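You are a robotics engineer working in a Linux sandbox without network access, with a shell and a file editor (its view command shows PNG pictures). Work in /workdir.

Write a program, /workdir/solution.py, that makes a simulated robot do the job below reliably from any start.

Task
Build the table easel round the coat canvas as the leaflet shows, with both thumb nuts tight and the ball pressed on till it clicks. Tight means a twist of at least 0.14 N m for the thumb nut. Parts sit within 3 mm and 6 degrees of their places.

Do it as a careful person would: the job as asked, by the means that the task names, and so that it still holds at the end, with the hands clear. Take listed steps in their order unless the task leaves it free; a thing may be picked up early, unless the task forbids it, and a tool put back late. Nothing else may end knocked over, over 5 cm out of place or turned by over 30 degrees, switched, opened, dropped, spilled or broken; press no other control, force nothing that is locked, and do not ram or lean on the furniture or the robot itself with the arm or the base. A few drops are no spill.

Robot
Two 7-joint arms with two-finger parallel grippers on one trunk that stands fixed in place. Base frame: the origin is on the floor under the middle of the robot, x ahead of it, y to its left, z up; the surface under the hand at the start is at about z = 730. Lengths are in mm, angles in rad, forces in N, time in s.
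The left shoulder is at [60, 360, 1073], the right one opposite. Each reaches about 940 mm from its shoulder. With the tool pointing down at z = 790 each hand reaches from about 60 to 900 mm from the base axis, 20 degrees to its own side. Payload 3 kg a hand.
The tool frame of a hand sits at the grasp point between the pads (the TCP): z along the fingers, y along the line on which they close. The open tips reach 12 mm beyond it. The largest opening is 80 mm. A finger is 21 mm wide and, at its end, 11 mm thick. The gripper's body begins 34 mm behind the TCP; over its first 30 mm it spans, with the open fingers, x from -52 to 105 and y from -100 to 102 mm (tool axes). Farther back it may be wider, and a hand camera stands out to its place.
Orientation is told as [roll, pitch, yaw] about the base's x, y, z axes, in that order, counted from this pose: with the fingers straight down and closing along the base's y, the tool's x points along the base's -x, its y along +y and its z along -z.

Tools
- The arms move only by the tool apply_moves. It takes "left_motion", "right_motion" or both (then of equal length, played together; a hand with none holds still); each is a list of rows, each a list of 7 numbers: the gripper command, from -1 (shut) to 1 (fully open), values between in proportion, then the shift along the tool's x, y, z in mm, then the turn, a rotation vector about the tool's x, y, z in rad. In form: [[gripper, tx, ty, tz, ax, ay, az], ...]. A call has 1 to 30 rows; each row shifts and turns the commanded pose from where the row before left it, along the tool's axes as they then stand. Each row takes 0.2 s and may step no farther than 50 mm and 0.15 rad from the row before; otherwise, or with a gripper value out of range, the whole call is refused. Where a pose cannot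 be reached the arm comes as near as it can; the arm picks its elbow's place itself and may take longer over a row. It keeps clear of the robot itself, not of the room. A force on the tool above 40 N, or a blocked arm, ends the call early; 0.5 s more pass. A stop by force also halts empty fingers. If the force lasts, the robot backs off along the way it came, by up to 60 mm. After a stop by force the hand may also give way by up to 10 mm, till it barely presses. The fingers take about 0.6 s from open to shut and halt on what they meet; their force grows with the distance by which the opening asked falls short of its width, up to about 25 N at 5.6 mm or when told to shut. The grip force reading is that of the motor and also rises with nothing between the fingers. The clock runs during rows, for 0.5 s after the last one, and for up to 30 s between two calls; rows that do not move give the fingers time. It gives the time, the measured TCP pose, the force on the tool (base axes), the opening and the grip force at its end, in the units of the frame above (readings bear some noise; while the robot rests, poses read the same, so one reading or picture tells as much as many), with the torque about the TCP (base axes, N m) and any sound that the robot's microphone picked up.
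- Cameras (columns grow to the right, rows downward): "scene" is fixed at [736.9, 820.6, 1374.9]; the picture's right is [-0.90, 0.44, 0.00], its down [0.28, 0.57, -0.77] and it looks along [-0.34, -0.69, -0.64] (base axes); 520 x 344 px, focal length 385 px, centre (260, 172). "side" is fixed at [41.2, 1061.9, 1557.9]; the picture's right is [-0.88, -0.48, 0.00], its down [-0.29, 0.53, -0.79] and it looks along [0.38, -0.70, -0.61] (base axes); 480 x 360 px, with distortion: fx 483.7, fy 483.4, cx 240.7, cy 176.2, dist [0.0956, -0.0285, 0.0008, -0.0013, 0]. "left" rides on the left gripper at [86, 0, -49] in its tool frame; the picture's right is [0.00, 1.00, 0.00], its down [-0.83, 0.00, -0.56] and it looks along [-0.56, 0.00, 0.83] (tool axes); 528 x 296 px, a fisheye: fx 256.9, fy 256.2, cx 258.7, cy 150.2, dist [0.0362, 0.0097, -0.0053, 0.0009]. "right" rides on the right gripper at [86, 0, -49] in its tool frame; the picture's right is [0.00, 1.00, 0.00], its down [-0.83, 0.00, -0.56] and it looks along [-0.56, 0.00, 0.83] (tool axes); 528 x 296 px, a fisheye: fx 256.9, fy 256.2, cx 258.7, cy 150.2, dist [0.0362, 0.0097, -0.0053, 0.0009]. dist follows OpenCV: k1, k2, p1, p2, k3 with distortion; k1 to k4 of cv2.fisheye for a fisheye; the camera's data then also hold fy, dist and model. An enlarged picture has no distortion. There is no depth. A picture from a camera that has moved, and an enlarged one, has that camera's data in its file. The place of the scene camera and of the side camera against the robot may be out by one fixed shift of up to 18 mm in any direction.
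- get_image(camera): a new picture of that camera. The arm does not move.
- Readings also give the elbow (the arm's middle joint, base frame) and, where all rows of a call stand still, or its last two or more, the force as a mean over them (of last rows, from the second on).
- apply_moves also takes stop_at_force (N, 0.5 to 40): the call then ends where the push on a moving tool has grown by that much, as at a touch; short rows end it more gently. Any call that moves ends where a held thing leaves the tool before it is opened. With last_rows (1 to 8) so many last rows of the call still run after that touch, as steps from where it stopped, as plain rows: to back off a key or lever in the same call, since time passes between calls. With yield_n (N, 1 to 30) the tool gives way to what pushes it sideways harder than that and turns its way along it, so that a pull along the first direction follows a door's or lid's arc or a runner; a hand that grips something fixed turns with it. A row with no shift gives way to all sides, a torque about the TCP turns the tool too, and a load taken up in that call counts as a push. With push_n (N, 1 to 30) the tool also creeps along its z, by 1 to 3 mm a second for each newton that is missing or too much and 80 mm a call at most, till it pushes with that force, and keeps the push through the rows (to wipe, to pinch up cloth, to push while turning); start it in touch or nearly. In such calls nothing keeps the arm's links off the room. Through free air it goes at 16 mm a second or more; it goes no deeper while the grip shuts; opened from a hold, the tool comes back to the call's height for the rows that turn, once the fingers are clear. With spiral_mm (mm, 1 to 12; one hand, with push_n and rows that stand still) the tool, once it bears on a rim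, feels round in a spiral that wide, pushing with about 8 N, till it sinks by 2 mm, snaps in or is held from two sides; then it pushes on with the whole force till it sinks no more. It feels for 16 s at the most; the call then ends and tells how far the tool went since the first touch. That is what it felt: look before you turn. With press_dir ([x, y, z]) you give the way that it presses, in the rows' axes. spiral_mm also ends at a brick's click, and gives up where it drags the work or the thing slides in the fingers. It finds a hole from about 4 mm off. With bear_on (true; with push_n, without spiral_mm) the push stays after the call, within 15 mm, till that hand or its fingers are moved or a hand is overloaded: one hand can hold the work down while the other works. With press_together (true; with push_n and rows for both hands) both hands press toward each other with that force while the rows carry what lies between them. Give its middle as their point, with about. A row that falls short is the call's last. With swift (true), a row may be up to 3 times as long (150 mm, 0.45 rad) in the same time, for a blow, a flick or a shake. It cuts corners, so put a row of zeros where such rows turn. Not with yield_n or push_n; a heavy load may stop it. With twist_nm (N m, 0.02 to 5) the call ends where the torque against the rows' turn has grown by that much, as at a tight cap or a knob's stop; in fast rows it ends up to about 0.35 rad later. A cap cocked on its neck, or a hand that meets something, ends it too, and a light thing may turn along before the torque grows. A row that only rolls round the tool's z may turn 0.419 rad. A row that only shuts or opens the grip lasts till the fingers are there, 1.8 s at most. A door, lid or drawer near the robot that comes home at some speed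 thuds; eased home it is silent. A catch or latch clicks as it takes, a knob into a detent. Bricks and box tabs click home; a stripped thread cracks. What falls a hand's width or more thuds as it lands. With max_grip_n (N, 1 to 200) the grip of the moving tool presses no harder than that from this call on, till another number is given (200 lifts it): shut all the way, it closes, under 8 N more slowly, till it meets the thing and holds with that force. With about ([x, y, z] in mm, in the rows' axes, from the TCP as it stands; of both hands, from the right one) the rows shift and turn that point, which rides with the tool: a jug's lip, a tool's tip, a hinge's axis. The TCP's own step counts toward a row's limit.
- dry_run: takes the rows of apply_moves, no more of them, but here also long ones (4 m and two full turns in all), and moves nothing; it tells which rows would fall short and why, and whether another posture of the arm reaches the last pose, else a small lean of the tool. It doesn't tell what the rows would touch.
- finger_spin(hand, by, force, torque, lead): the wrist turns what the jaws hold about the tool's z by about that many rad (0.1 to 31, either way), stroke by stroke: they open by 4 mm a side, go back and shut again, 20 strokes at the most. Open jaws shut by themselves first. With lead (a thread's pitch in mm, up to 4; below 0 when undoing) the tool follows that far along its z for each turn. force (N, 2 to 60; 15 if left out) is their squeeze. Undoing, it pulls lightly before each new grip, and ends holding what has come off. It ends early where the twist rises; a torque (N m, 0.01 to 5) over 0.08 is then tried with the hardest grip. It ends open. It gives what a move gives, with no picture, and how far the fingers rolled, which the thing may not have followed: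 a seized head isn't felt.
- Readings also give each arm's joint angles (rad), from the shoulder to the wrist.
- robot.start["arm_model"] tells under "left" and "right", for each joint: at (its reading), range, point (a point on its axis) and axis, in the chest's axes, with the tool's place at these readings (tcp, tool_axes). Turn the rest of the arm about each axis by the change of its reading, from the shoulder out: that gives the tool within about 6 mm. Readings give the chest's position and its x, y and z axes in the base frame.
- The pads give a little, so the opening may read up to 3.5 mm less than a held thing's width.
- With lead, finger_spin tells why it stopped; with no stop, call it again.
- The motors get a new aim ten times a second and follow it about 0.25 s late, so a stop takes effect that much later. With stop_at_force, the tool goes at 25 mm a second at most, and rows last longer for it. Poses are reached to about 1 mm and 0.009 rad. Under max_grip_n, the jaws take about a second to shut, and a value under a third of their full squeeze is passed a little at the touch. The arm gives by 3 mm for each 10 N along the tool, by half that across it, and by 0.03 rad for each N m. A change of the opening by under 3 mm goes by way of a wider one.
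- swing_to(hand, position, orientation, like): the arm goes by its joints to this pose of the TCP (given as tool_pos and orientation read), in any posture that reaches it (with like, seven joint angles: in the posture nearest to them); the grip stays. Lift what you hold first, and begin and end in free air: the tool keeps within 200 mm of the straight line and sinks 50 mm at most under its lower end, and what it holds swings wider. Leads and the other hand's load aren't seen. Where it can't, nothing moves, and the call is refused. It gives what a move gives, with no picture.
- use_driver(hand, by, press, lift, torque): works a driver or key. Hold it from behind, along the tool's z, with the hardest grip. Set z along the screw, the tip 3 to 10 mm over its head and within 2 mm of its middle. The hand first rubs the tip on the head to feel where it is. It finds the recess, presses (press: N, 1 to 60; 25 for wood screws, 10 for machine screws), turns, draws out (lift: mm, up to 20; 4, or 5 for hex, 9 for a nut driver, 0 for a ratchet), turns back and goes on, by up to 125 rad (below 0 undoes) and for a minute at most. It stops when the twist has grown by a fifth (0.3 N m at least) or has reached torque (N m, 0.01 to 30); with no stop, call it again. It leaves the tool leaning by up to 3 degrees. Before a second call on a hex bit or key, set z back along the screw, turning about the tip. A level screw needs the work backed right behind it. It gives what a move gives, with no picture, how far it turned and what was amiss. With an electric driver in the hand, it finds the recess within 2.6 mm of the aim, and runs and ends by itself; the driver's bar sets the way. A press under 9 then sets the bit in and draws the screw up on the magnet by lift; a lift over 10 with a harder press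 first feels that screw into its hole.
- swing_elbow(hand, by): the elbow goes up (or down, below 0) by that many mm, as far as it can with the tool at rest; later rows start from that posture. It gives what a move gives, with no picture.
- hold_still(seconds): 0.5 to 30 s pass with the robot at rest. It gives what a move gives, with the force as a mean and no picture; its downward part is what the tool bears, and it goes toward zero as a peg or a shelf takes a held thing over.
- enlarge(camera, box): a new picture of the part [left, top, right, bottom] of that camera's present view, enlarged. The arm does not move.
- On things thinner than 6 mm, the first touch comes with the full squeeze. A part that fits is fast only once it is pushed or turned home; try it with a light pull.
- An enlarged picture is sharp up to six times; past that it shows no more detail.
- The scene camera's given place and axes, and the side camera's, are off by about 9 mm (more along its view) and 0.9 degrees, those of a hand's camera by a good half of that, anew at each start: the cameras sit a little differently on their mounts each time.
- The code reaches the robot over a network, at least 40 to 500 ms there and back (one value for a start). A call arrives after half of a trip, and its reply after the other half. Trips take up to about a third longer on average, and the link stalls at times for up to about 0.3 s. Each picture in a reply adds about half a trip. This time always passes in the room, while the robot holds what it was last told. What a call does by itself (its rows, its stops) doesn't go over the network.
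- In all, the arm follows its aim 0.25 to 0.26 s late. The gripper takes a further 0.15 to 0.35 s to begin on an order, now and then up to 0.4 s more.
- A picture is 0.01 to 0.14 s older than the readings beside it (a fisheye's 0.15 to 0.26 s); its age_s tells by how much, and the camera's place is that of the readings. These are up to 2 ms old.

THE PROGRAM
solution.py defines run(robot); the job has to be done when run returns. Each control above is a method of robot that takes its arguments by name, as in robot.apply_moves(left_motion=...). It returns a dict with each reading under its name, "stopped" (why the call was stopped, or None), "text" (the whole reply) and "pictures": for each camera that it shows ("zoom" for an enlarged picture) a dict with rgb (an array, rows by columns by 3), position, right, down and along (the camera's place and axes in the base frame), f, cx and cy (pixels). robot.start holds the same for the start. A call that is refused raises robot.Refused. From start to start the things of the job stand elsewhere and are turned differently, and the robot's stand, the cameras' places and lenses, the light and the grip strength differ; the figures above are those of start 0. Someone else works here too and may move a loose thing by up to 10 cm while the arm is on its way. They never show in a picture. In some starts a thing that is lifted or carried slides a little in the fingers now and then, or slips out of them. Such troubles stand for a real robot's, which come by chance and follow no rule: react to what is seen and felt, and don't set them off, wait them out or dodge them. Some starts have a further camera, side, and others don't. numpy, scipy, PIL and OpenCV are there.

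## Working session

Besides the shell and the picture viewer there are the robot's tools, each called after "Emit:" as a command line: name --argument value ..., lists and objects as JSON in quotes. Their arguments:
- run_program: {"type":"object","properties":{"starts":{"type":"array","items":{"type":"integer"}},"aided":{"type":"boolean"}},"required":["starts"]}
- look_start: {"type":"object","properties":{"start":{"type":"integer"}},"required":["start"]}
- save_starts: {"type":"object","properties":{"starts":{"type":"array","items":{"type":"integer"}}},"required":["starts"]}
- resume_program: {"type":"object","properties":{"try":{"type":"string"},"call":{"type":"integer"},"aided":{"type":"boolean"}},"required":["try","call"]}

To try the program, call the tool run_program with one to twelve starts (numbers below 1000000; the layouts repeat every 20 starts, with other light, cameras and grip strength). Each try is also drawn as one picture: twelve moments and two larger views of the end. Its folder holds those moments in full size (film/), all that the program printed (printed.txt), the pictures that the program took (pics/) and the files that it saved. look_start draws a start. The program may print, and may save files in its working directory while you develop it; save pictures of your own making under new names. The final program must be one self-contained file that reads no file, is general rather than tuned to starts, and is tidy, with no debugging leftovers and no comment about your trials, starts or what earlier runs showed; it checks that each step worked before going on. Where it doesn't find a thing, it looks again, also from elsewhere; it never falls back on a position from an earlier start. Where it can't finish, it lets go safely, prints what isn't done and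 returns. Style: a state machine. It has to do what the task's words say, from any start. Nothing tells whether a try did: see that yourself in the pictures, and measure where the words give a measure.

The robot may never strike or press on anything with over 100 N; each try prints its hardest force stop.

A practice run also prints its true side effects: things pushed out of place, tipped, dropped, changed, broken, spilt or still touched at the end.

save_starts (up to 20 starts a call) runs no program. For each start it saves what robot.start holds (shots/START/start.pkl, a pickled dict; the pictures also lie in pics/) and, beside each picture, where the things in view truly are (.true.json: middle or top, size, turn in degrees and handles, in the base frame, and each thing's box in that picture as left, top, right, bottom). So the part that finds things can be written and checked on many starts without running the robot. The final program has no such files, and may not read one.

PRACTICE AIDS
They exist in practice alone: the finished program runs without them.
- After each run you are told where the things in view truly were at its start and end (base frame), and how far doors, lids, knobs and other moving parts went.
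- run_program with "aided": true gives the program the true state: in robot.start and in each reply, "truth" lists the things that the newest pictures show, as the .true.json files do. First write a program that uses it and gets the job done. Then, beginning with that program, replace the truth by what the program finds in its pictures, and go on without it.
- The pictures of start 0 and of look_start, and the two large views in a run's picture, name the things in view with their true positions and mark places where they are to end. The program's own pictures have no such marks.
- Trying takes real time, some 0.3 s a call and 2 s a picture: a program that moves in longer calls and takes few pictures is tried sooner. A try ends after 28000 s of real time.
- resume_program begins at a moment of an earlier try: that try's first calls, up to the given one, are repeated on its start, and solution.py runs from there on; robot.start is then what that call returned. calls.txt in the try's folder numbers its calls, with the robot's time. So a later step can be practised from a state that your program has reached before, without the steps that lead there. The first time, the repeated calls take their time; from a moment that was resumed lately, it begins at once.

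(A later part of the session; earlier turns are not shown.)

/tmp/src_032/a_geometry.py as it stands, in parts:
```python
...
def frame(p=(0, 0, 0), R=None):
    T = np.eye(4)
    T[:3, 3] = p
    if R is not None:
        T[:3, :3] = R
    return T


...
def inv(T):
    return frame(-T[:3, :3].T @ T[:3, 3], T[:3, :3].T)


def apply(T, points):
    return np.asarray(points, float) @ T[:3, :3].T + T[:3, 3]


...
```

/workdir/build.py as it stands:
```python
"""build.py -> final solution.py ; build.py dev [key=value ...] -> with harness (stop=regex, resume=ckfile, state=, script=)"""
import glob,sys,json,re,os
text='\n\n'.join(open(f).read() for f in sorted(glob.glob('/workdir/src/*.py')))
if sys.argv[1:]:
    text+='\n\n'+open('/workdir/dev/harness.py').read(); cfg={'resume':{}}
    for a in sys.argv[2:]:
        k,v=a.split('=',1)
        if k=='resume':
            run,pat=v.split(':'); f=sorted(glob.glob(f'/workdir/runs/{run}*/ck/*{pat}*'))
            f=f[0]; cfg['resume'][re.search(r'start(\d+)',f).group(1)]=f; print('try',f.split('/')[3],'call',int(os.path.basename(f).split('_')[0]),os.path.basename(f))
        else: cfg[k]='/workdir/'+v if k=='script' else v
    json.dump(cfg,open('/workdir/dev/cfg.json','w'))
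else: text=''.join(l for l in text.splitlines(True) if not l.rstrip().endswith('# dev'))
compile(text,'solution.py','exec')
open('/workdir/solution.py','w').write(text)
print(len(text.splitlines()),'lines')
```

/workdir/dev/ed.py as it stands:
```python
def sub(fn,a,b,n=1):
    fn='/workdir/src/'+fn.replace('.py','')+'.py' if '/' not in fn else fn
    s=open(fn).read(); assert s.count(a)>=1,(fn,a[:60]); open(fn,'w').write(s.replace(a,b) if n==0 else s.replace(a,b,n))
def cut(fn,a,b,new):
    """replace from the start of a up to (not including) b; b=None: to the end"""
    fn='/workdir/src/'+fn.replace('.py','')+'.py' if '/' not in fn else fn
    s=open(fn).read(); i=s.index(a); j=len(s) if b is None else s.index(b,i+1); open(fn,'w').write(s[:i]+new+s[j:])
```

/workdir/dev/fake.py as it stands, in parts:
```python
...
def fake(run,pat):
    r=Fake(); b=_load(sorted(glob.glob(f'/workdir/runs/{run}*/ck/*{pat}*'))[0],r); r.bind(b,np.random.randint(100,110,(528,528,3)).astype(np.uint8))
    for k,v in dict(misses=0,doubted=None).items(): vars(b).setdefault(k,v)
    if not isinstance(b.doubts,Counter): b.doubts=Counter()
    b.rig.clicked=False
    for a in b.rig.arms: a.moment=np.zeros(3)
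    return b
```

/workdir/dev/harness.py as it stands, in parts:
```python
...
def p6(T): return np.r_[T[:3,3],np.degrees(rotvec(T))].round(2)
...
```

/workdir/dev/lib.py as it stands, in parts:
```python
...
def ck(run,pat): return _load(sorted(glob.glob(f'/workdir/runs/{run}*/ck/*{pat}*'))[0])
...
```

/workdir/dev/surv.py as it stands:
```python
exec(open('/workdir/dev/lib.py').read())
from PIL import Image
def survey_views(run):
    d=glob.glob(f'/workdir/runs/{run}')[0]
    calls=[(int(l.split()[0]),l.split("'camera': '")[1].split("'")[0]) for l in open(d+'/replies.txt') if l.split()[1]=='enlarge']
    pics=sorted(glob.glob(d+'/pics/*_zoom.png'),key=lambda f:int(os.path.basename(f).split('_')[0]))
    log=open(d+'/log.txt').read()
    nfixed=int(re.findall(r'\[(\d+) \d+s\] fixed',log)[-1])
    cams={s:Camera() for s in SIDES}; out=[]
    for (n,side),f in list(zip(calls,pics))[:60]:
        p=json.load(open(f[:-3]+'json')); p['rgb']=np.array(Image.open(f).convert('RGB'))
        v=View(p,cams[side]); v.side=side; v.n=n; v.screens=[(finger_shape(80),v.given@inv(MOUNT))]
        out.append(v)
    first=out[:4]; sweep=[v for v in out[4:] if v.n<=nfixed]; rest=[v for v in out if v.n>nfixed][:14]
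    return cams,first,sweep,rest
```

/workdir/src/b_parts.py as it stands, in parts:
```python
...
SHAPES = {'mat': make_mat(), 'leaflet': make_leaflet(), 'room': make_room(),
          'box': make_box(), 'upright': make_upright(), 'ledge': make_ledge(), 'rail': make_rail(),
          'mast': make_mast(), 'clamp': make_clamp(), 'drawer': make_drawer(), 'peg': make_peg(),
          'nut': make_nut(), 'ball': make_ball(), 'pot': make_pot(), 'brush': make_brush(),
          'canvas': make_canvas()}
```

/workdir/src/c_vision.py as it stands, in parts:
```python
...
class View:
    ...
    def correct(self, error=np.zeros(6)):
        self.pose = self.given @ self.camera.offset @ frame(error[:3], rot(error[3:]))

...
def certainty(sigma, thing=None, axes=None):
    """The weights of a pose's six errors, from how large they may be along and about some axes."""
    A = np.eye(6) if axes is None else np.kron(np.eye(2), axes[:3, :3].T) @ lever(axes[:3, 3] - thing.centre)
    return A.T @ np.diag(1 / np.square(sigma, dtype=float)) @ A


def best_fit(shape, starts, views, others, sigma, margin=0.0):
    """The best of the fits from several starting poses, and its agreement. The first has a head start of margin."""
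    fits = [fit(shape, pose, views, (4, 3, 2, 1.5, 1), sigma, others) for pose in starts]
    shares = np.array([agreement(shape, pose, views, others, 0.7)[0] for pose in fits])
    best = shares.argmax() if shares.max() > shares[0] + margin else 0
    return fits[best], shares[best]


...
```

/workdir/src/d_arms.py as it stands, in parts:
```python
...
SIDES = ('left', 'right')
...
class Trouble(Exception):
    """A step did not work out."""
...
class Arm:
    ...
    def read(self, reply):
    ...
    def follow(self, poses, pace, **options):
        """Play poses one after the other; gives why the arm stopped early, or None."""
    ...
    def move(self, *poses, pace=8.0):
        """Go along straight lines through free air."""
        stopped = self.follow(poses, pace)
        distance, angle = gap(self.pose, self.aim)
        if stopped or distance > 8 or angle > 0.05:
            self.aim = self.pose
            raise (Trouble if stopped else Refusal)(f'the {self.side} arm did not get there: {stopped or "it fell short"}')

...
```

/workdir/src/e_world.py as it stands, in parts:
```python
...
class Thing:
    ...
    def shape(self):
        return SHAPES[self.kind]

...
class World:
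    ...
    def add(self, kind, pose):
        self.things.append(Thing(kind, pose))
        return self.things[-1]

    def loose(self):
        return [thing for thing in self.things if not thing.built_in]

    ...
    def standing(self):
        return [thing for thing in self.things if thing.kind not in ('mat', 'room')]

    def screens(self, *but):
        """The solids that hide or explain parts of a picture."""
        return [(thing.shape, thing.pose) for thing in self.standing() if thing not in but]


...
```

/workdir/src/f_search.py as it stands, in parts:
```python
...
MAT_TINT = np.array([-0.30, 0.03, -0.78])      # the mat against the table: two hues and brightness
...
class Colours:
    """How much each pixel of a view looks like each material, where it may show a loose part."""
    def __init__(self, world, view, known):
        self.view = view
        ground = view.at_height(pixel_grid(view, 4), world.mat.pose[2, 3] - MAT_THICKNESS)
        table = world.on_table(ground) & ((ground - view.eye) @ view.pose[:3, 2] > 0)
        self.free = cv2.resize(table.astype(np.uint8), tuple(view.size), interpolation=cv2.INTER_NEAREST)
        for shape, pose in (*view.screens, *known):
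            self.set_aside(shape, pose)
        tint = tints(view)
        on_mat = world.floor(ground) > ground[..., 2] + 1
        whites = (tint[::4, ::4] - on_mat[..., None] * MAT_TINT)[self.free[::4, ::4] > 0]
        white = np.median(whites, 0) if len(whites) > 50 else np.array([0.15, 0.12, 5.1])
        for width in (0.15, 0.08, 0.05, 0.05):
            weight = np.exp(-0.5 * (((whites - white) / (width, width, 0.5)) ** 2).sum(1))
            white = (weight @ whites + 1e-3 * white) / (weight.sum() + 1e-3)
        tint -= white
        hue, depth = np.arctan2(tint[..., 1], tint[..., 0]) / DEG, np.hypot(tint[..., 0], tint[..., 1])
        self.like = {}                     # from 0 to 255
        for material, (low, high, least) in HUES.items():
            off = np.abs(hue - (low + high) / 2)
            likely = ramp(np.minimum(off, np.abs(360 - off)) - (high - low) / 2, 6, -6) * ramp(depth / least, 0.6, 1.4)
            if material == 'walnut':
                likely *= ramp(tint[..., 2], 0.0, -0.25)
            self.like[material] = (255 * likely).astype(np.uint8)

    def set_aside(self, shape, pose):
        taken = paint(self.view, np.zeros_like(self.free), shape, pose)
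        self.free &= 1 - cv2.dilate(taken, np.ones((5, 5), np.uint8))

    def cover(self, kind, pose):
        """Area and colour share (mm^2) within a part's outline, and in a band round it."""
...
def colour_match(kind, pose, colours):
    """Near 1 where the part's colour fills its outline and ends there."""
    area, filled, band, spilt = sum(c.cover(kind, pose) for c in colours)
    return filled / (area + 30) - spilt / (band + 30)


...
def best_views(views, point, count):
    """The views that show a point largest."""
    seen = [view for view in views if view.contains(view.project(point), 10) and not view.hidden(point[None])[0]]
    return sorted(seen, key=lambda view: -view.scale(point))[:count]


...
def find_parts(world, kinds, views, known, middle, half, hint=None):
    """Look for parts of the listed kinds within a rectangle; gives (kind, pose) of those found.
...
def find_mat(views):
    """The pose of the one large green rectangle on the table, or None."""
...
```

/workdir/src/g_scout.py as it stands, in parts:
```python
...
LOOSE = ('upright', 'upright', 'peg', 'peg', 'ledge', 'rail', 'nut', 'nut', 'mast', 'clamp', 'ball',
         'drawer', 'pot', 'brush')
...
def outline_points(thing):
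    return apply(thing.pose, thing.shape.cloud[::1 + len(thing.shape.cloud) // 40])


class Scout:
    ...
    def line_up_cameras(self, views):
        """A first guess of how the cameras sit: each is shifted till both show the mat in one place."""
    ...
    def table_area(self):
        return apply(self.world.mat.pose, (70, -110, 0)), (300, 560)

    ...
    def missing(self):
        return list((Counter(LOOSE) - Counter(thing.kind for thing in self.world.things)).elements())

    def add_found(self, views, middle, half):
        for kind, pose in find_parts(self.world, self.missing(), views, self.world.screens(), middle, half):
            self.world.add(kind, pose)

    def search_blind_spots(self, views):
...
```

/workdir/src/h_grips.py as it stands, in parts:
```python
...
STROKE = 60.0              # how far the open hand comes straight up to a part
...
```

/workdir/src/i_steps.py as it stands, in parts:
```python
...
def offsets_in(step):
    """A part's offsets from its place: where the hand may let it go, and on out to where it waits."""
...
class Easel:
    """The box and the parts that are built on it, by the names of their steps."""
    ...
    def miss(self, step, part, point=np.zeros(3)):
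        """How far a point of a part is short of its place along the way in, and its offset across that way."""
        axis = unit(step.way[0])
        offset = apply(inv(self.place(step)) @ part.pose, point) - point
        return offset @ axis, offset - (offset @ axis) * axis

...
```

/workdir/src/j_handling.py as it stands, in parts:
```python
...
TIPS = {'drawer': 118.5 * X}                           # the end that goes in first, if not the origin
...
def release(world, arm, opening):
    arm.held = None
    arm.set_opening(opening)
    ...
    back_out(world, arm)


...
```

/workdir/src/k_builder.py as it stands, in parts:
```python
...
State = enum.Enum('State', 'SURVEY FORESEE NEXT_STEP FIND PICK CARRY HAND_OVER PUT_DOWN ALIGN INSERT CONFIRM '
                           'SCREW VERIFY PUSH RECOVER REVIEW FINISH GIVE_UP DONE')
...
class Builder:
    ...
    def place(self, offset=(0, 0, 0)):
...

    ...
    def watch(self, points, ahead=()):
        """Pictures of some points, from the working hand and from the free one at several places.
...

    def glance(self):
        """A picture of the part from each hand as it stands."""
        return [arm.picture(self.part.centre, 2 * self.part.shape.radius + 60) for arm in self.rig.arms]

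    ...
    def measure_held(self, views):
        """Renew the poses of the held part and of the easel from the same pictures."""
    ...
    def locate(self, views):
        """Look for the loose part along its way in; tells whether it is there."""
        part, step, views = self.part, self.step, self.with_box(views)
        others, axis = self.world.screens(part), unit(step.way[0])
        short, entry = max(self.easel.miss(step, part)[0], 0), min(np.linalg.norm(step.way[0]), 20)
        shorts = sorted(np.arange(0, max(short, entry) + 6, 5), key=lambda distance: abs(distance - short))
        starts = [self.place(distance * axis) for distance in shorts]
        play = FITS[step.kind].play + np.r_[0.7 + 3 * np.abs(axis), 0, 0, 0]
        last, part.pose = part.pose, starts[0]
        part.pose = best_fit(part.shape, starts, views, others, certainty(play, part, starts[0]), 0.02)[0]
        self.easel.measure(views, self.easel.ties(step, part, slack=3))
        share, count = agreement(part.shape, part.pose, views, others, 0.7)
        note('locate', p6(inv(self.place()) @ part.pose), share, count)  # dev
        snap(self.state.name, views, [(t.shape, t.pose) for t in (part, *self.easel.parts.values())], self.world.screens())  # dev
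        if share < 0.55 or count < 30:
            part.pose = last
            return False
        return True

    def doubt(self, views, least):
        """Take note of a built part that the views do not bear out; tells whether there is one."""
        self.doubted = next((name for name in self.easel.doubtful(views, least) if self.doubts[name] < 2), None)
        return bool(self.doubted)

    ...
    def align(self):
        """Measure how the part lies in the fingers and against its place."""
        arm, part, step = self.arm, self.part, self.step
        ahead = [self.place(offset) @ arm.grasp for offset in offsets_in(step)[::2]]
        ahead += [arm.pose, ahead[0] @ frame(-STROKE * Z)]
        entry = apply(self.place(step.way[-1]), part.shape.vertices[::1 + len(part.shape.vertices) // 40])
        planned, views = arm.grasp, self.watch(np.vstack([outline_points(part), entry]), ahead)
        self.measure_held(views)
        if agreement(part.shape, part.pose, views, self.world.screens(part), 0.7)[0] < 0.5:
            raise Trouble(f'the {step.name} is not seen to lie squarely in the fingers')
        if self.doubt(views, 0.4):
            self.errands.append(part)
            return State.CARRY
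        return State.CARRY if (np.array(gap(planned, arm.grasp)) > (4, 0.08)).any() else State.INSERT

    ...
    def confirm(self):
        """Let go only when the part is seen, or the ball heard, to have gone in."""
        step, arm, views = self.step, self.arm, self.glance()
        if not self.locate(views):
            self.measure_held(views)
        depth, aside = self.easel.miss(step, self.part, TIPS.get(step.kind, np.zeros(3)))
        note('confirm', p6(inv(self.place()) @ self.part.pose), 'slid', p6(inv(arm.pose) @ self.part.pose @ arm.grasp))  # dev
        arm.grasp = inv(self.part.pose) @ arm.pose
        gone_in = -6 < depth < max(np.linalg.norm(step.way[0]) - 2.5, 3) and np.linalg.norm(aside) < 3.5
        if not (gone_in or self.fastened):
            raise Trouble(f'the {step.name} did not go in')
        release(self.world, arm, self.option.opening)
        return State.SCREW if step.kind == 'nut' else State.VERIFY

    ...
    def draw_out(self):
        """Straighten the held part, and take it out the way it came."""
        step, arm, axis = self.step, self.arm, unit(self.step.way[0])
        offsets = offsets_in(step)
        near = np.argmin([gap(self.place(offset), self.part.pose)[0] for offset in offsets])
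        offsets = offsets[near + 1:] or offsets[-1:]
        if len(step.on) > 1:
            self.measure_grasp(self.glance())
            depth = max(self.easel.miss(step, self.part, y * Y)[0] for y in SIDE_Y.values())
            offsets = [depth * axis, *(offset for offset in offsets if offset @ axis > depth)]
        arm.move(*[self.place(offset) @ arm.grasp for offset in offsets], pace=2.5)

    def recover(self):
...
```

View /workdir/view/a.png

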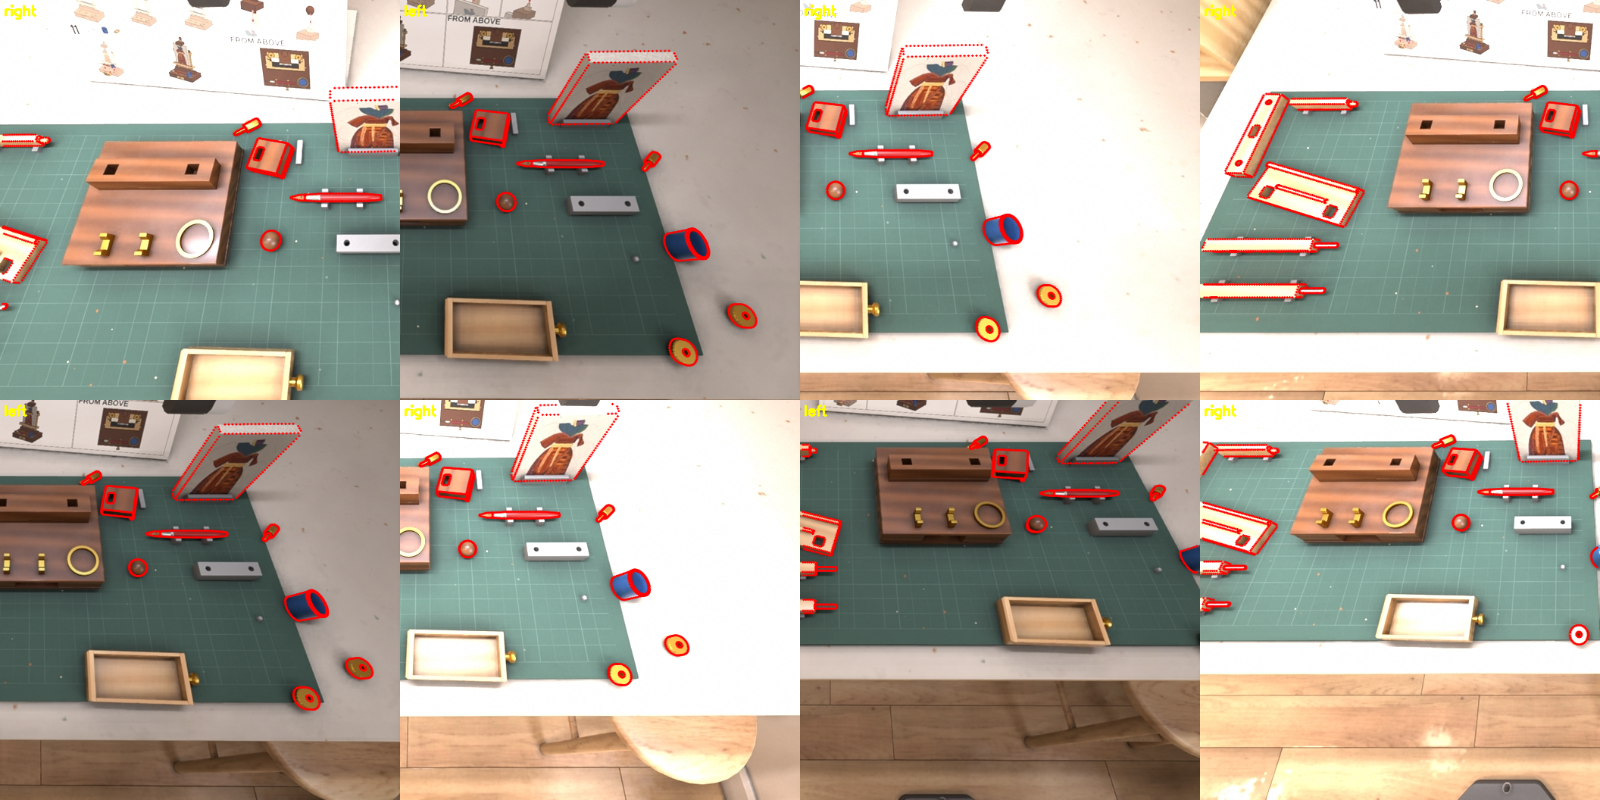

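```bash
cd /workdir; cat > /tmp/t1.py <<'EOF'
exec(open('/workdir/dev/surv.py').read())
def note(*a): pass
cams,first,sweep,rest=survey_views('037_start75')
b=ck('037_start75','0387*FIND')
b0=ck('037_start75','FORESEE')
for s,a in zip(SIDES,b0.rig.arms): cams[s].offset=a.camera.offset
for v in first+sweep+rest: v.correct()
w=b0.world; w.things+= [t for t in b.world.things if t.kind=='drawer']
known=[(t.shape,t.pose) for t in w.standing() if t.kind in('box','canvas','leaflet')]
for s in SIDES:
    cs=[Colours(w,v,known) for v in sweep if v.side==s]
    print(s,[(t.kind,round(float(colour_match(t.kind,t.pose,cs)),2)) for t in w.loose() if t.kind!='canvas'])
vs=[v for v in best_views(sweep,np.array([544,2,749.]),8) if v.side=='right'][:4]
ims=[]
for v in vs:
    c=Colours(w,v,known); m=np.dstack([c.like['blue']|c.like['walnut'],c.like['brass'],c.like['beech']])*c.free[...,None]
    ims.append(np.vstack([cv2.resize(x[::-1,::-1].copy(),(400,400)) for x in (v.rgb[...,::-1],m)]))
cv2.imwrite('/workdir/view/a.png',np.hstack(ims))
for run in sorted(glob.glob('/workdir/runs/03[1247]*')):
    try: cams,first,sweep,rest=survey_views(os.path.basename(run))
    except Exception: continue
    print(run.split('start')[1],[round(float(np.mean([(v.rgb.max(2)>251).mean() for v in sweep if v.side==s])),2) for s in SIDES],[int(np.mean([v.rgb.mean() for v in sweep if v.side==s])) for s in SIDES],end='; ')
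EOF
OPENBLAS_NUM_THREADS=1 python3 /tmp/t1.py
```

```text
left [('ledge', 0.95), ('rail', 0.96), ('upright', 0.91), ('upright', 0.9), ('clamp', 0.83), ('mast', 0.96), ('pot', 0.92), ('brush', 0.77), ('nut', 0.89), ('peg', 0.78), ('ball', 0.73), ('peg', 0.73), ('nut', 0.89), ('drawer', 0.72)]
right [('ledge', 0.12), ('rail', 0.43), ('upright', 0.17), ('upright', 0.12), ('clamp', 0.89), ('mast', 0.45), ('pot', 0.92), ('brush', 0.8), ('nut', 0.95), ('peg', 0.78), ('ball', 0.8), ('peg', 0.85), ('nut', 0.6), ('drawer', 0.39)]
1 [0.0, 0.0] [117, 113]; 11 [0.04, 0.05] [137, 137]; 13 [0.0, 0.0] [115, 111]; 14 [0.06, 0.0] [140, 127]; 16 [0.0, 0.03] [116, 131]; 17 [0.0, 0.02] [114, 126]; 18 [0.0, 0.0] [107, 100]; 19 [0.0, 0.0] [113, 128]; 21 [0.0, 0.01] [121, 126]; 23 [0.0, 0.0] [97, 113]; 25 [0.0, 0.0] [107, 102]; 30 [0.16, 0.01] [151, 144]; 31 [0.0, 0.04] [111, 132]; 32 [0.0, 0.0] [111, 119]; 33 [0.02, 0.01] [117, 129]; 34 [0.0, 0.0] [111, 122]; 35 [0.06, 0.0] [138, 114]; 38 [0.0, 0.0] [102, 122]; 40 [0.0, 0.03] [104, 131]; 42 [0.0, 0.0] [110, 95]; 44 [0.01, 0.0] [127, 131]; 46 [0.01, 0.0] [130, 115]; 47 [0.0, 0.0] [105, 117]; 48 [0.03, 0.0] [134, 126]; 49 [0.0, 0.0] [110, 116]; 56 [0.0, 0.0] [111, 116]; 57 [0.03, 0.19] [130, 163]; 59 [0.0, 0.0] [123, 114]; 60 [0.0, 0.0] [109, 93]; 61 [0.1, 0.04] [140, 139]; 62 [0.08, 0.03] [140, 136]; 63 [0.02, 0.0] [124, 122]; 64 [0.02, 0.01] [128, 133]; 65 [0.0, 0.0] [95, 108]; 69 [0.0, 0.01] [114, 121]; 70 [0.0, 0.0] [110, 116]; 72 [0.01, 0.02] [118, 129]; 74 [0.06, 0.0] [131, 121]; 75 [0.0, 0.47] [119, 197]; 
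```

View /workdir/view/a.png

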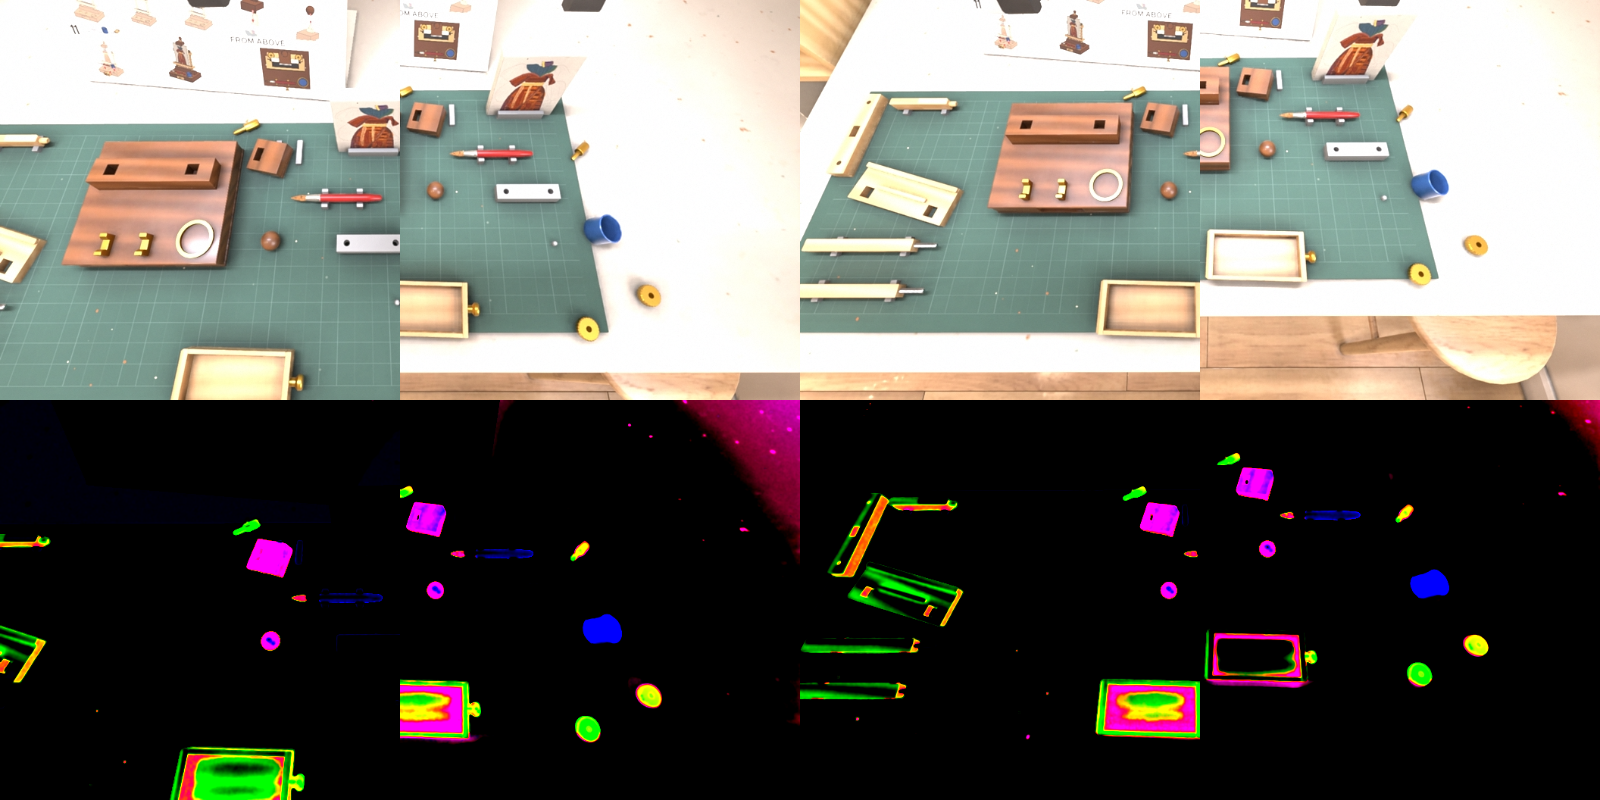

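```bash
cd /workdir; python3 - <<'EOF'
exec(open('/workdir/dev/ed.py').read())
sub('f_search','''        whites = (tint[::4, ::4] - on_mat[..., None] * MAT_TINT)[self.free[::4, ::4] > 0]
''','''        glare = view.rgb[..., 0] > 250
        whites = (tint[::4, ::4] - on_mat[..., None] * MAT_TINT)[(self.free > glare)[::4, ::4]]
''')
sub('f_search','''            self.like[material] = (255 * likely).astype(np.uint8)
''','''            self.like[material] = (255 * likely).astype(np.uint8)
        # In glare the hue is lost. Beech is then what is yellowish or lies on the mat; white on the table tells nothing.
        on_mat = cv2.resize(cv2.erode(on_mat.astype(np.uint8), None), tuple(view.size), interpolation=cv2.INTER_NEAREST)
        pale = glare & ((tint[..., 1] > 0.07) | (on_mat > 0))
        self.like['beech'][pale] = 255
        self.free[(view.rgb[..., 1] > 250) & ~pale] = 0
''')
sub('g_scout','''        for kind, pose in find_parts(self.world, self.missing(), views, self.world.screens(), middle, half):
            self.world.add(kind, pose)
''','''        """Add the missing parts that the views show in a rectangle; those found make the rest easier to tell."""
        found = True
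        while found and self.missing():
            found = find_parts(self.world, self.missing(), views, self.world.screens(), middle, half)
            for kind, pose in found:
                self.world.add(kind, pose)
''')
EOF
cat > /tmp/t1.py <<'EOF'
exec(open('/workdir/dev/surv.py').read())
def note(*a): pass
for run in ('037_start75','032_start30','034_start57','037_start61'):
    cams,first,sweep,rest=survey_views(run)
    b0=ck(run,'FORESEE')
    for s,a in zip(SIDES,b0.rig.arms): cams[s].offset=a.camera.offset
    for v in first+sweep+rest: v.correct()
    w=b0.world
    if '75' in run: w.things+= [t for t in ck('037_start75','0387*FIND').world.things if t.kind=='drawer']
    known=[(t.shape,t.pose) for t in w.standing() if t.kind in('box','canvas','leaflet')]
    for s in SIDES:
        cs=[Colours(w,v,known) for v in sweep if v.side==s]
        print(run,s,*[f'{t.kind}:{colour_match(t.kind,t.pose,cs):.2f}' for t in w.loose() if t.kind!='canvas'])
    if '75' in run:
        vs=[v for v in best_views(sweep,np.array([544,2,749.]),8) if v.side=='right'][:4]
        ims=[]
        for v in vs:
            c=Colours(w,v,known); m=np.dstack([c.like['blue']|c.like['walnut'],c.like['brass'],c.like['beech']])*c.free[...,None]+(1-c.free[...,None])*60
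            ims.append(np.vstack([cv2.resize(x[::-1,::-1].copy(),(400,400)) for x in (v.rgb[...,::-1],m.astype(np.uint8))]))
        cv2.imwrite('/workdir/view/a.png',np.hstack(ims))
        ref=list(w.loose()); w.things=[t for t in w.things if t.built_in or t.kind=='canvas']
        for s in SIDES:
            print(s,[(k,round(float(min(np.linalg.norm(t.centre-apply(p,SHAPES[k].centre)) for t in ref if t.kind==k)),1)) for k,p in find_parts(w,list(LOOSE),[v for v in sweep if v.side==s],w.screens(),*b0.scout.table_area())])
EOF
OPENBLAS_NUM_THREADS=1 python3 /tmp/t1.py
```

```text
037_start75 left ledge:0.95 rail:0.96 upright:0.91 upright:0.91 clamp:0.83 mast:0.96 pot:0.92 brush:0.77 nut:0.89 peg:0.78 ball:0.73 peg:0.73 nut:0.89 drawer:0.72
037_start75 right ledge:0.88 rail:0.85 upright:0.85 upright:0.83 clamp:0.86 mast:0.86 pot:0.90 brush:0.79 nut:0.97 peg:0.86 ball:0.76 peg:0.84 nut:0.68 drawer:0.72
left [('ledge', 0.4), ('drawer', 3.9), ('rail', 0.6), ('upright', 0.2), ('upright', 0.1), ('mast', 0.4), ('pot', 0.9), ('clamp', 0.8), ('brush', 0.4), ('nut', 0.9), ('nut', 0.8), ('peg', 3.0), ('peg', 0.7), ('ball', 0.2)]
right [('drawer', 3.9), ('ledge', 0.5), ('upright', 0.7), ('upright', 0.3), ('mast', 6.1), ('clamp', 0.7), ('pot', 1.4), ('brush', 1.4), ('nut', 0.4), ('peg', 2.6), ('peg', 0.6), ('nut', 0.3), ('ball', 0.6)]
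032_start30 left drawer:0.96 ledge:0.91 rail:0.88 upright:0.81 upright:0.83 pot:0.82 mast:0.87 clamp:0.63 brush:0.78 nut:0.94 peg:0.85 nut:0.94 ball:0.81 peg:0.66
032_start30 right drawer:0.93 ledge:0.95 rail:0.71 upright:0.84 upright:0.81 pot:0.84 mast:0.79 clamp:0.59 brush:0.81 nut:0.94 peg:0.86 nut:0.72 ball:0.84 peg:0.00
034_start57 left drawer:0.90 ledge:0.90 rail:0.92 upright:0.86 upright:0.86 clamp:0.87 mast:0.91 pot:0.89 brush:0.77 nut:0.90 peg:0.89 peg:0.85 nut:0.85 ball:0.76
034_start57 right drawer:0.93 ledge:0.87 rail:0.88 upright:0.80 upright:0.78 clamp:0.90 mast:0.86 pot:0.86 brush:0.80 nut:0.93 peg:0.91 peg:0.88 nut:0.90 ball:0.72
037_start61 left ledge:0.92 drawer:0.94 upright:0.85 rail:0.90 upright:0.81 clamp:0.92 pot:0.91 mast:0.86 brush:0.77 peg:0.82 nut:0.94 peg:0.92 nut:0.91 ball:0.66
037_start61 right ledge:0.92 drawer:0.83 upright:0.79 rail:0.89 upright:0.79 clamp:0.92 pot:0.88 mast:0.88 brush:0.79 peg:0.85 nut:0.96 peg:0.88 nut:0.89 ball:0.74
```

View /workdir/view/a.png

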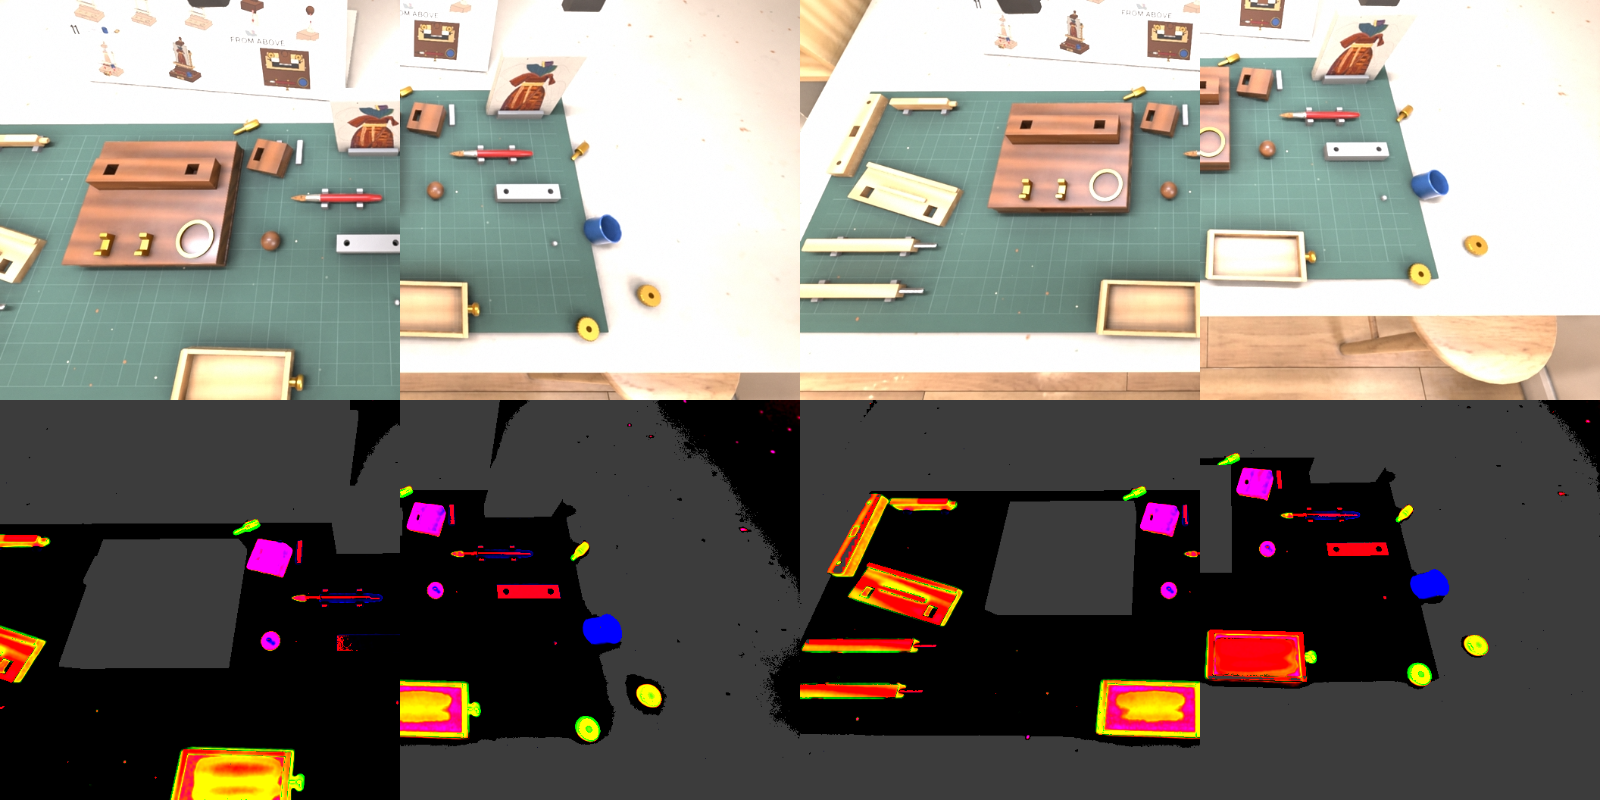

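```bash
cd /workdir; python3 - <<'EOF'
exec(open('/workdir/dev/ed.py').read())
sub('k_builder','''    def glance(self):''','''    def watch_way(self):
        """Pictures of the held part and the mouth of its hole; the free hand ends clear of the way in and out."""
        arm, step, vertices = self.arm, self.step, self.part.shape.vertices
        ahead = [self.place(offset) @ arm.grasp for offset in offsets_in(step)[::2]]
        ahead += [arm.pose, ahead[0] @ frame(-STROKE * Z)]
        entry = apply(self.place(step.way[-1]), vertices[::1 + len(vertices) // 40])
        return self.watch(np.vstack([outline_points(self.part), entry]), ahead)

    def glance(self):''')
sub('k_builder','''        ahead = [self.place(offset) @ arm.grasp for offset in offsets_in(step)[::2]]
        ahead += [arm.pose, ahead[0] @ frame(-STROKE * Z)]
        entry = apply(self.place(step.way[-1]), part.shape.vertices[::1 + len(part.shape.vertices) // 40])
        planned, views = arm.grasp, self.watch(np.vstack([outline_points(part), entry]), ahead)
''','''        planned, views = arm.grasp, self.watch_way()
''')
sub('k_builder','''        part.pose = best_fit(part.shape, starts, views, others, certainty(play, part, starts[0]), 0.02)[0]
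''','''        margin = 0.07 if self.arm.held else 0.02
        part.pose = best_fit(part.shape, starts, views, others, certainty(play, part, starts[0]), margin)[0]
''')
sub('k_builder','''    def doubt(self, views, least):''','''    def gone_in(self, views):
        """See anew where the held part is; tells whether it has entered its hole."""
        step, arm = self.step, self.arm
        if not self.locate(views):
            self.measure_held(views)
        depth, aside = self.easel.miss(step, self.part, TIPS.get(step.kind, np.zeros(3)))
        note('confirm', p6(inv(self.place()) @ self.part.pose), 'slid', p6(inv(arm.pose) @ self.part.pose @ arm.grasp))  # dev
        arm.grasp = inv(self.part.pose) @ arm.pose
        return -6 < depth < max(np.linalg.norm(step.way[0]) - 2.5, 3) and np.linalg.norm(aside) < 3.5

    def doubt(self, views, least):''')
cut('k_builder','''        step, arm, views = self.step, self.arm, self.glance()''','''        release(self.world, arm, self.option.opening)
        return State.SCREW''','''        step, arm, felt = self.step, self.arm, self.arm.grasp
        if not (self.gone_in(self.glance()) or self.fastened):
            arm.grasp, self.part.pose = felt, arm.pose @ inv(felt)
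            if not self.gone_in(self.watch_way()):
                raise Trouble(f'the {step.name} did not go in')
''')
sub('k_builder','''"""Straighten the held part, and take it out the way it came."""''','''"""Straighten the held part, and take it out the way it came; each further try may pull harder."""''')
sub('k_builder','''        arm.move(*[self.place(offset) @ arm.grasp for offset in offsets], pace=2.5)
''','''        poses = [self.place(offset) @ arm.grasp for offset in offsets]
        if arm.follow(poses, 2.5, stop_at_force=2 + 2 * self.visits[State.RECOVER]):
            self.measure_held(self.watch_way())
            raise Trouble(f'the {step.name} catches on its way out')
''')
EOF
for r in runs/03[1-7]*; do grep -H -a "slipped" $r/log.txt | sed 's#runs/##; s#/log.txt##'; done; for r in runs/03[1-7]*; do grep -a -h "TROUBLE" $r/log.txt | sed 's/.*TROUBLE //; s/[0-9]\+/N/g' | sort -u; done | sort | uniq -c | sort -rn | head -40
```

```text
032_start23:[474 846s] TROUBLE the rail slipped out of the fingers
034_start40:[385 695s] TROUBLE the rail slipped out of the fingers
034_start42:[857 1795s] TROUBLE the canvas slipped out of the fingers
034_start49:[832 1997s] TROUBLE the canvas slipped out of the fingers
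034_start56:[481 859s] TROUBLE the nut slipped out of the fingers
      6 the fingers met something on their way
      3 the ledge is no longer where it was
      2 the right arm did not get there: it fell short
      2 the rail slipped out of the fingers
      2 the peg is no longer where it was
      2 the mast did not go in
      2 the left arm did not get there: stopped in row N (left hand): the held thing left the tool; the commanded pose is now the measured one
      2 the left arm did not get there: it fell short
      2 the ledge does not find its way in
      2 the fingers cannot get at the ball
      2 the clamp binds on its way in
      2 the canvas slipped out of the fingers
      2 the canvas did not go in
      2 the box is no longer where it was
      2 the ball cannot be gripped where it lies
      2 no canvas is in sight
      1 the right upright is not seen to lie squarely in the fingers
      1 the right thumb nut does not find its way in
      1 the right peg cannot be gripped where it lies
      1 the right arm finds no clear way
      1 the right arm did not get there: stopped in row N (right hand): the held thing left the tool; the commanded pose is now the measured one
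      1 the rail is no longer where it was
      1 the nut slipped out of the fingers
      1 the mast cannot be gripped where it lies
      1 the ledge met something on its way in
      1 the ledge has caught on the second upright
      1 the hands find no place to meet
      1 the fingers shut to N mm on a part that is N mm wide
      1 the clamp does not find its way in
      1 the canvas is no longer where it was
      1 the canvas binds on its way in
      1 the ball did not go in
      1 swing_to was refused: it found no way there; nothing movedgrep: runs/036_start44/log.txt: No such file or directory
grep: runs/036_start57/log.txt: No such file or directory
grep: runs/036_start59/log.txt: No such file or directory
grep: runs/036_start44/log.txt: No such file or directory
grep: runs/036_start57/log.txt: No such file or directory
grep: runs/036_start59/log.txt: No such file or directory
```

```bash
cd /workdir; cat > /tmp/t5.py <<'EOF'
exec(open('/workdir/dev/fake.py').read())
b=fake('037_start64','canvas_CONFIRM')
Easel.follow_box=lambda s,v:None
for f in (b.confirm,b.draw_out,b.align):
    try: print(f.__name__,f())
    except Trouble as e: print('trouble',e)
exec(open('/workdir/dev/surv.py').read().split('\n',1)[1])
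cams,first,sweep,rest=survey_views('037_start63')
for a in b.rig.arms: a.camera=cams[a.side]
b.world.mat.pose=find_mat(first); b.scout.line_up_cameras(sweep); print(p6(b.world.mat.pose),[p6(c.offset) for c in cams.values()])
b.scout.line_up_cameras(sweep[:6]); b.scout.line_up_cameras(sweep); print(p6(b.world.mat.pose),[p6(c.offset) for c in cams.values()])
EOF
OPENBLAS_NUM_THREADS=1 python3 /tmp/t5.py 2>&1 | cut -c1-200 | tail -20; rm -rf runs/02[0-9]_*/pics runs/01*/pics runs/00[0-7]*/pics; python3 build.py dev most=12 cap=3800 real=5400
```

```text
easel [688.12  80.9  737.91   0.     0.    -0.05] [array([0., 0., 0.]), array([ 0., -0., -0.]), array([0., 0., 0.])]
locate [-0.13 -0.1  -0.51  0.04 -0.39 -0.17] 0.11871753982972454 314
in hand [-0.58  0.01  0.42 -0.01 -0.76  0.03] 0.11394878586646984
easel [688.18  81.02 737.91   0.     0.    -0.11] [array([-0.,  0.,  0.]), array([ 0.,  0., -0.]), array([-0.,  0.,  0.])]
joint [-0.28 -0.    0.03  0.   -0.09  0.01] supports [array([ 0.31,  0.02, -0.01, -0.01,  0.23, -0.05])]
confirm [-0.89  2.69 -0.74  0.9  -0.2   0.05] slid [-0.  0.  0.  0.  0.  0.]
released [-0.36  0.76 -0.14] 26.0
confirm State.VERIFY
draw_out None
in hand [  2.65 -23.08  10.53   0.13  -0.85  -0.11] 0.11090492479600672
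easel [688.13  81.05 737.91   0.     0.     0.01] [array([0.01, 0.  , 0.  ]), array([-0.,  0., -0.]), array([-0., -0.,  0.]), array([ 0., -0., -0.]), array([ 0., -0., -0.])]
joint [-0.03 -0.01 -0.02  0.   -0.01  0.01] supports [array([ 0.26,  0.09,  0.03, -0.03,  0.47,  0.06])]
trouble the canvas is not seen to lie squarely in the fingers
[591. 132. 738.   0.   0.   0.] [array([-6.01, -7.98, -4.15,  0.  ,  0.  ,  0.  ]), array([6.03, 7.98, 4.12, 0.  , 0.  , 0.  ])]
[588. 132. 738.   0.   0.   0.] [array([-6.01, -7.98, -4.15,  0.  ,  0.  ,  0.  ]), array([6.03, 7.98, 4.12, 0.  , 0.  , 0.  ])]
3332 lines
```

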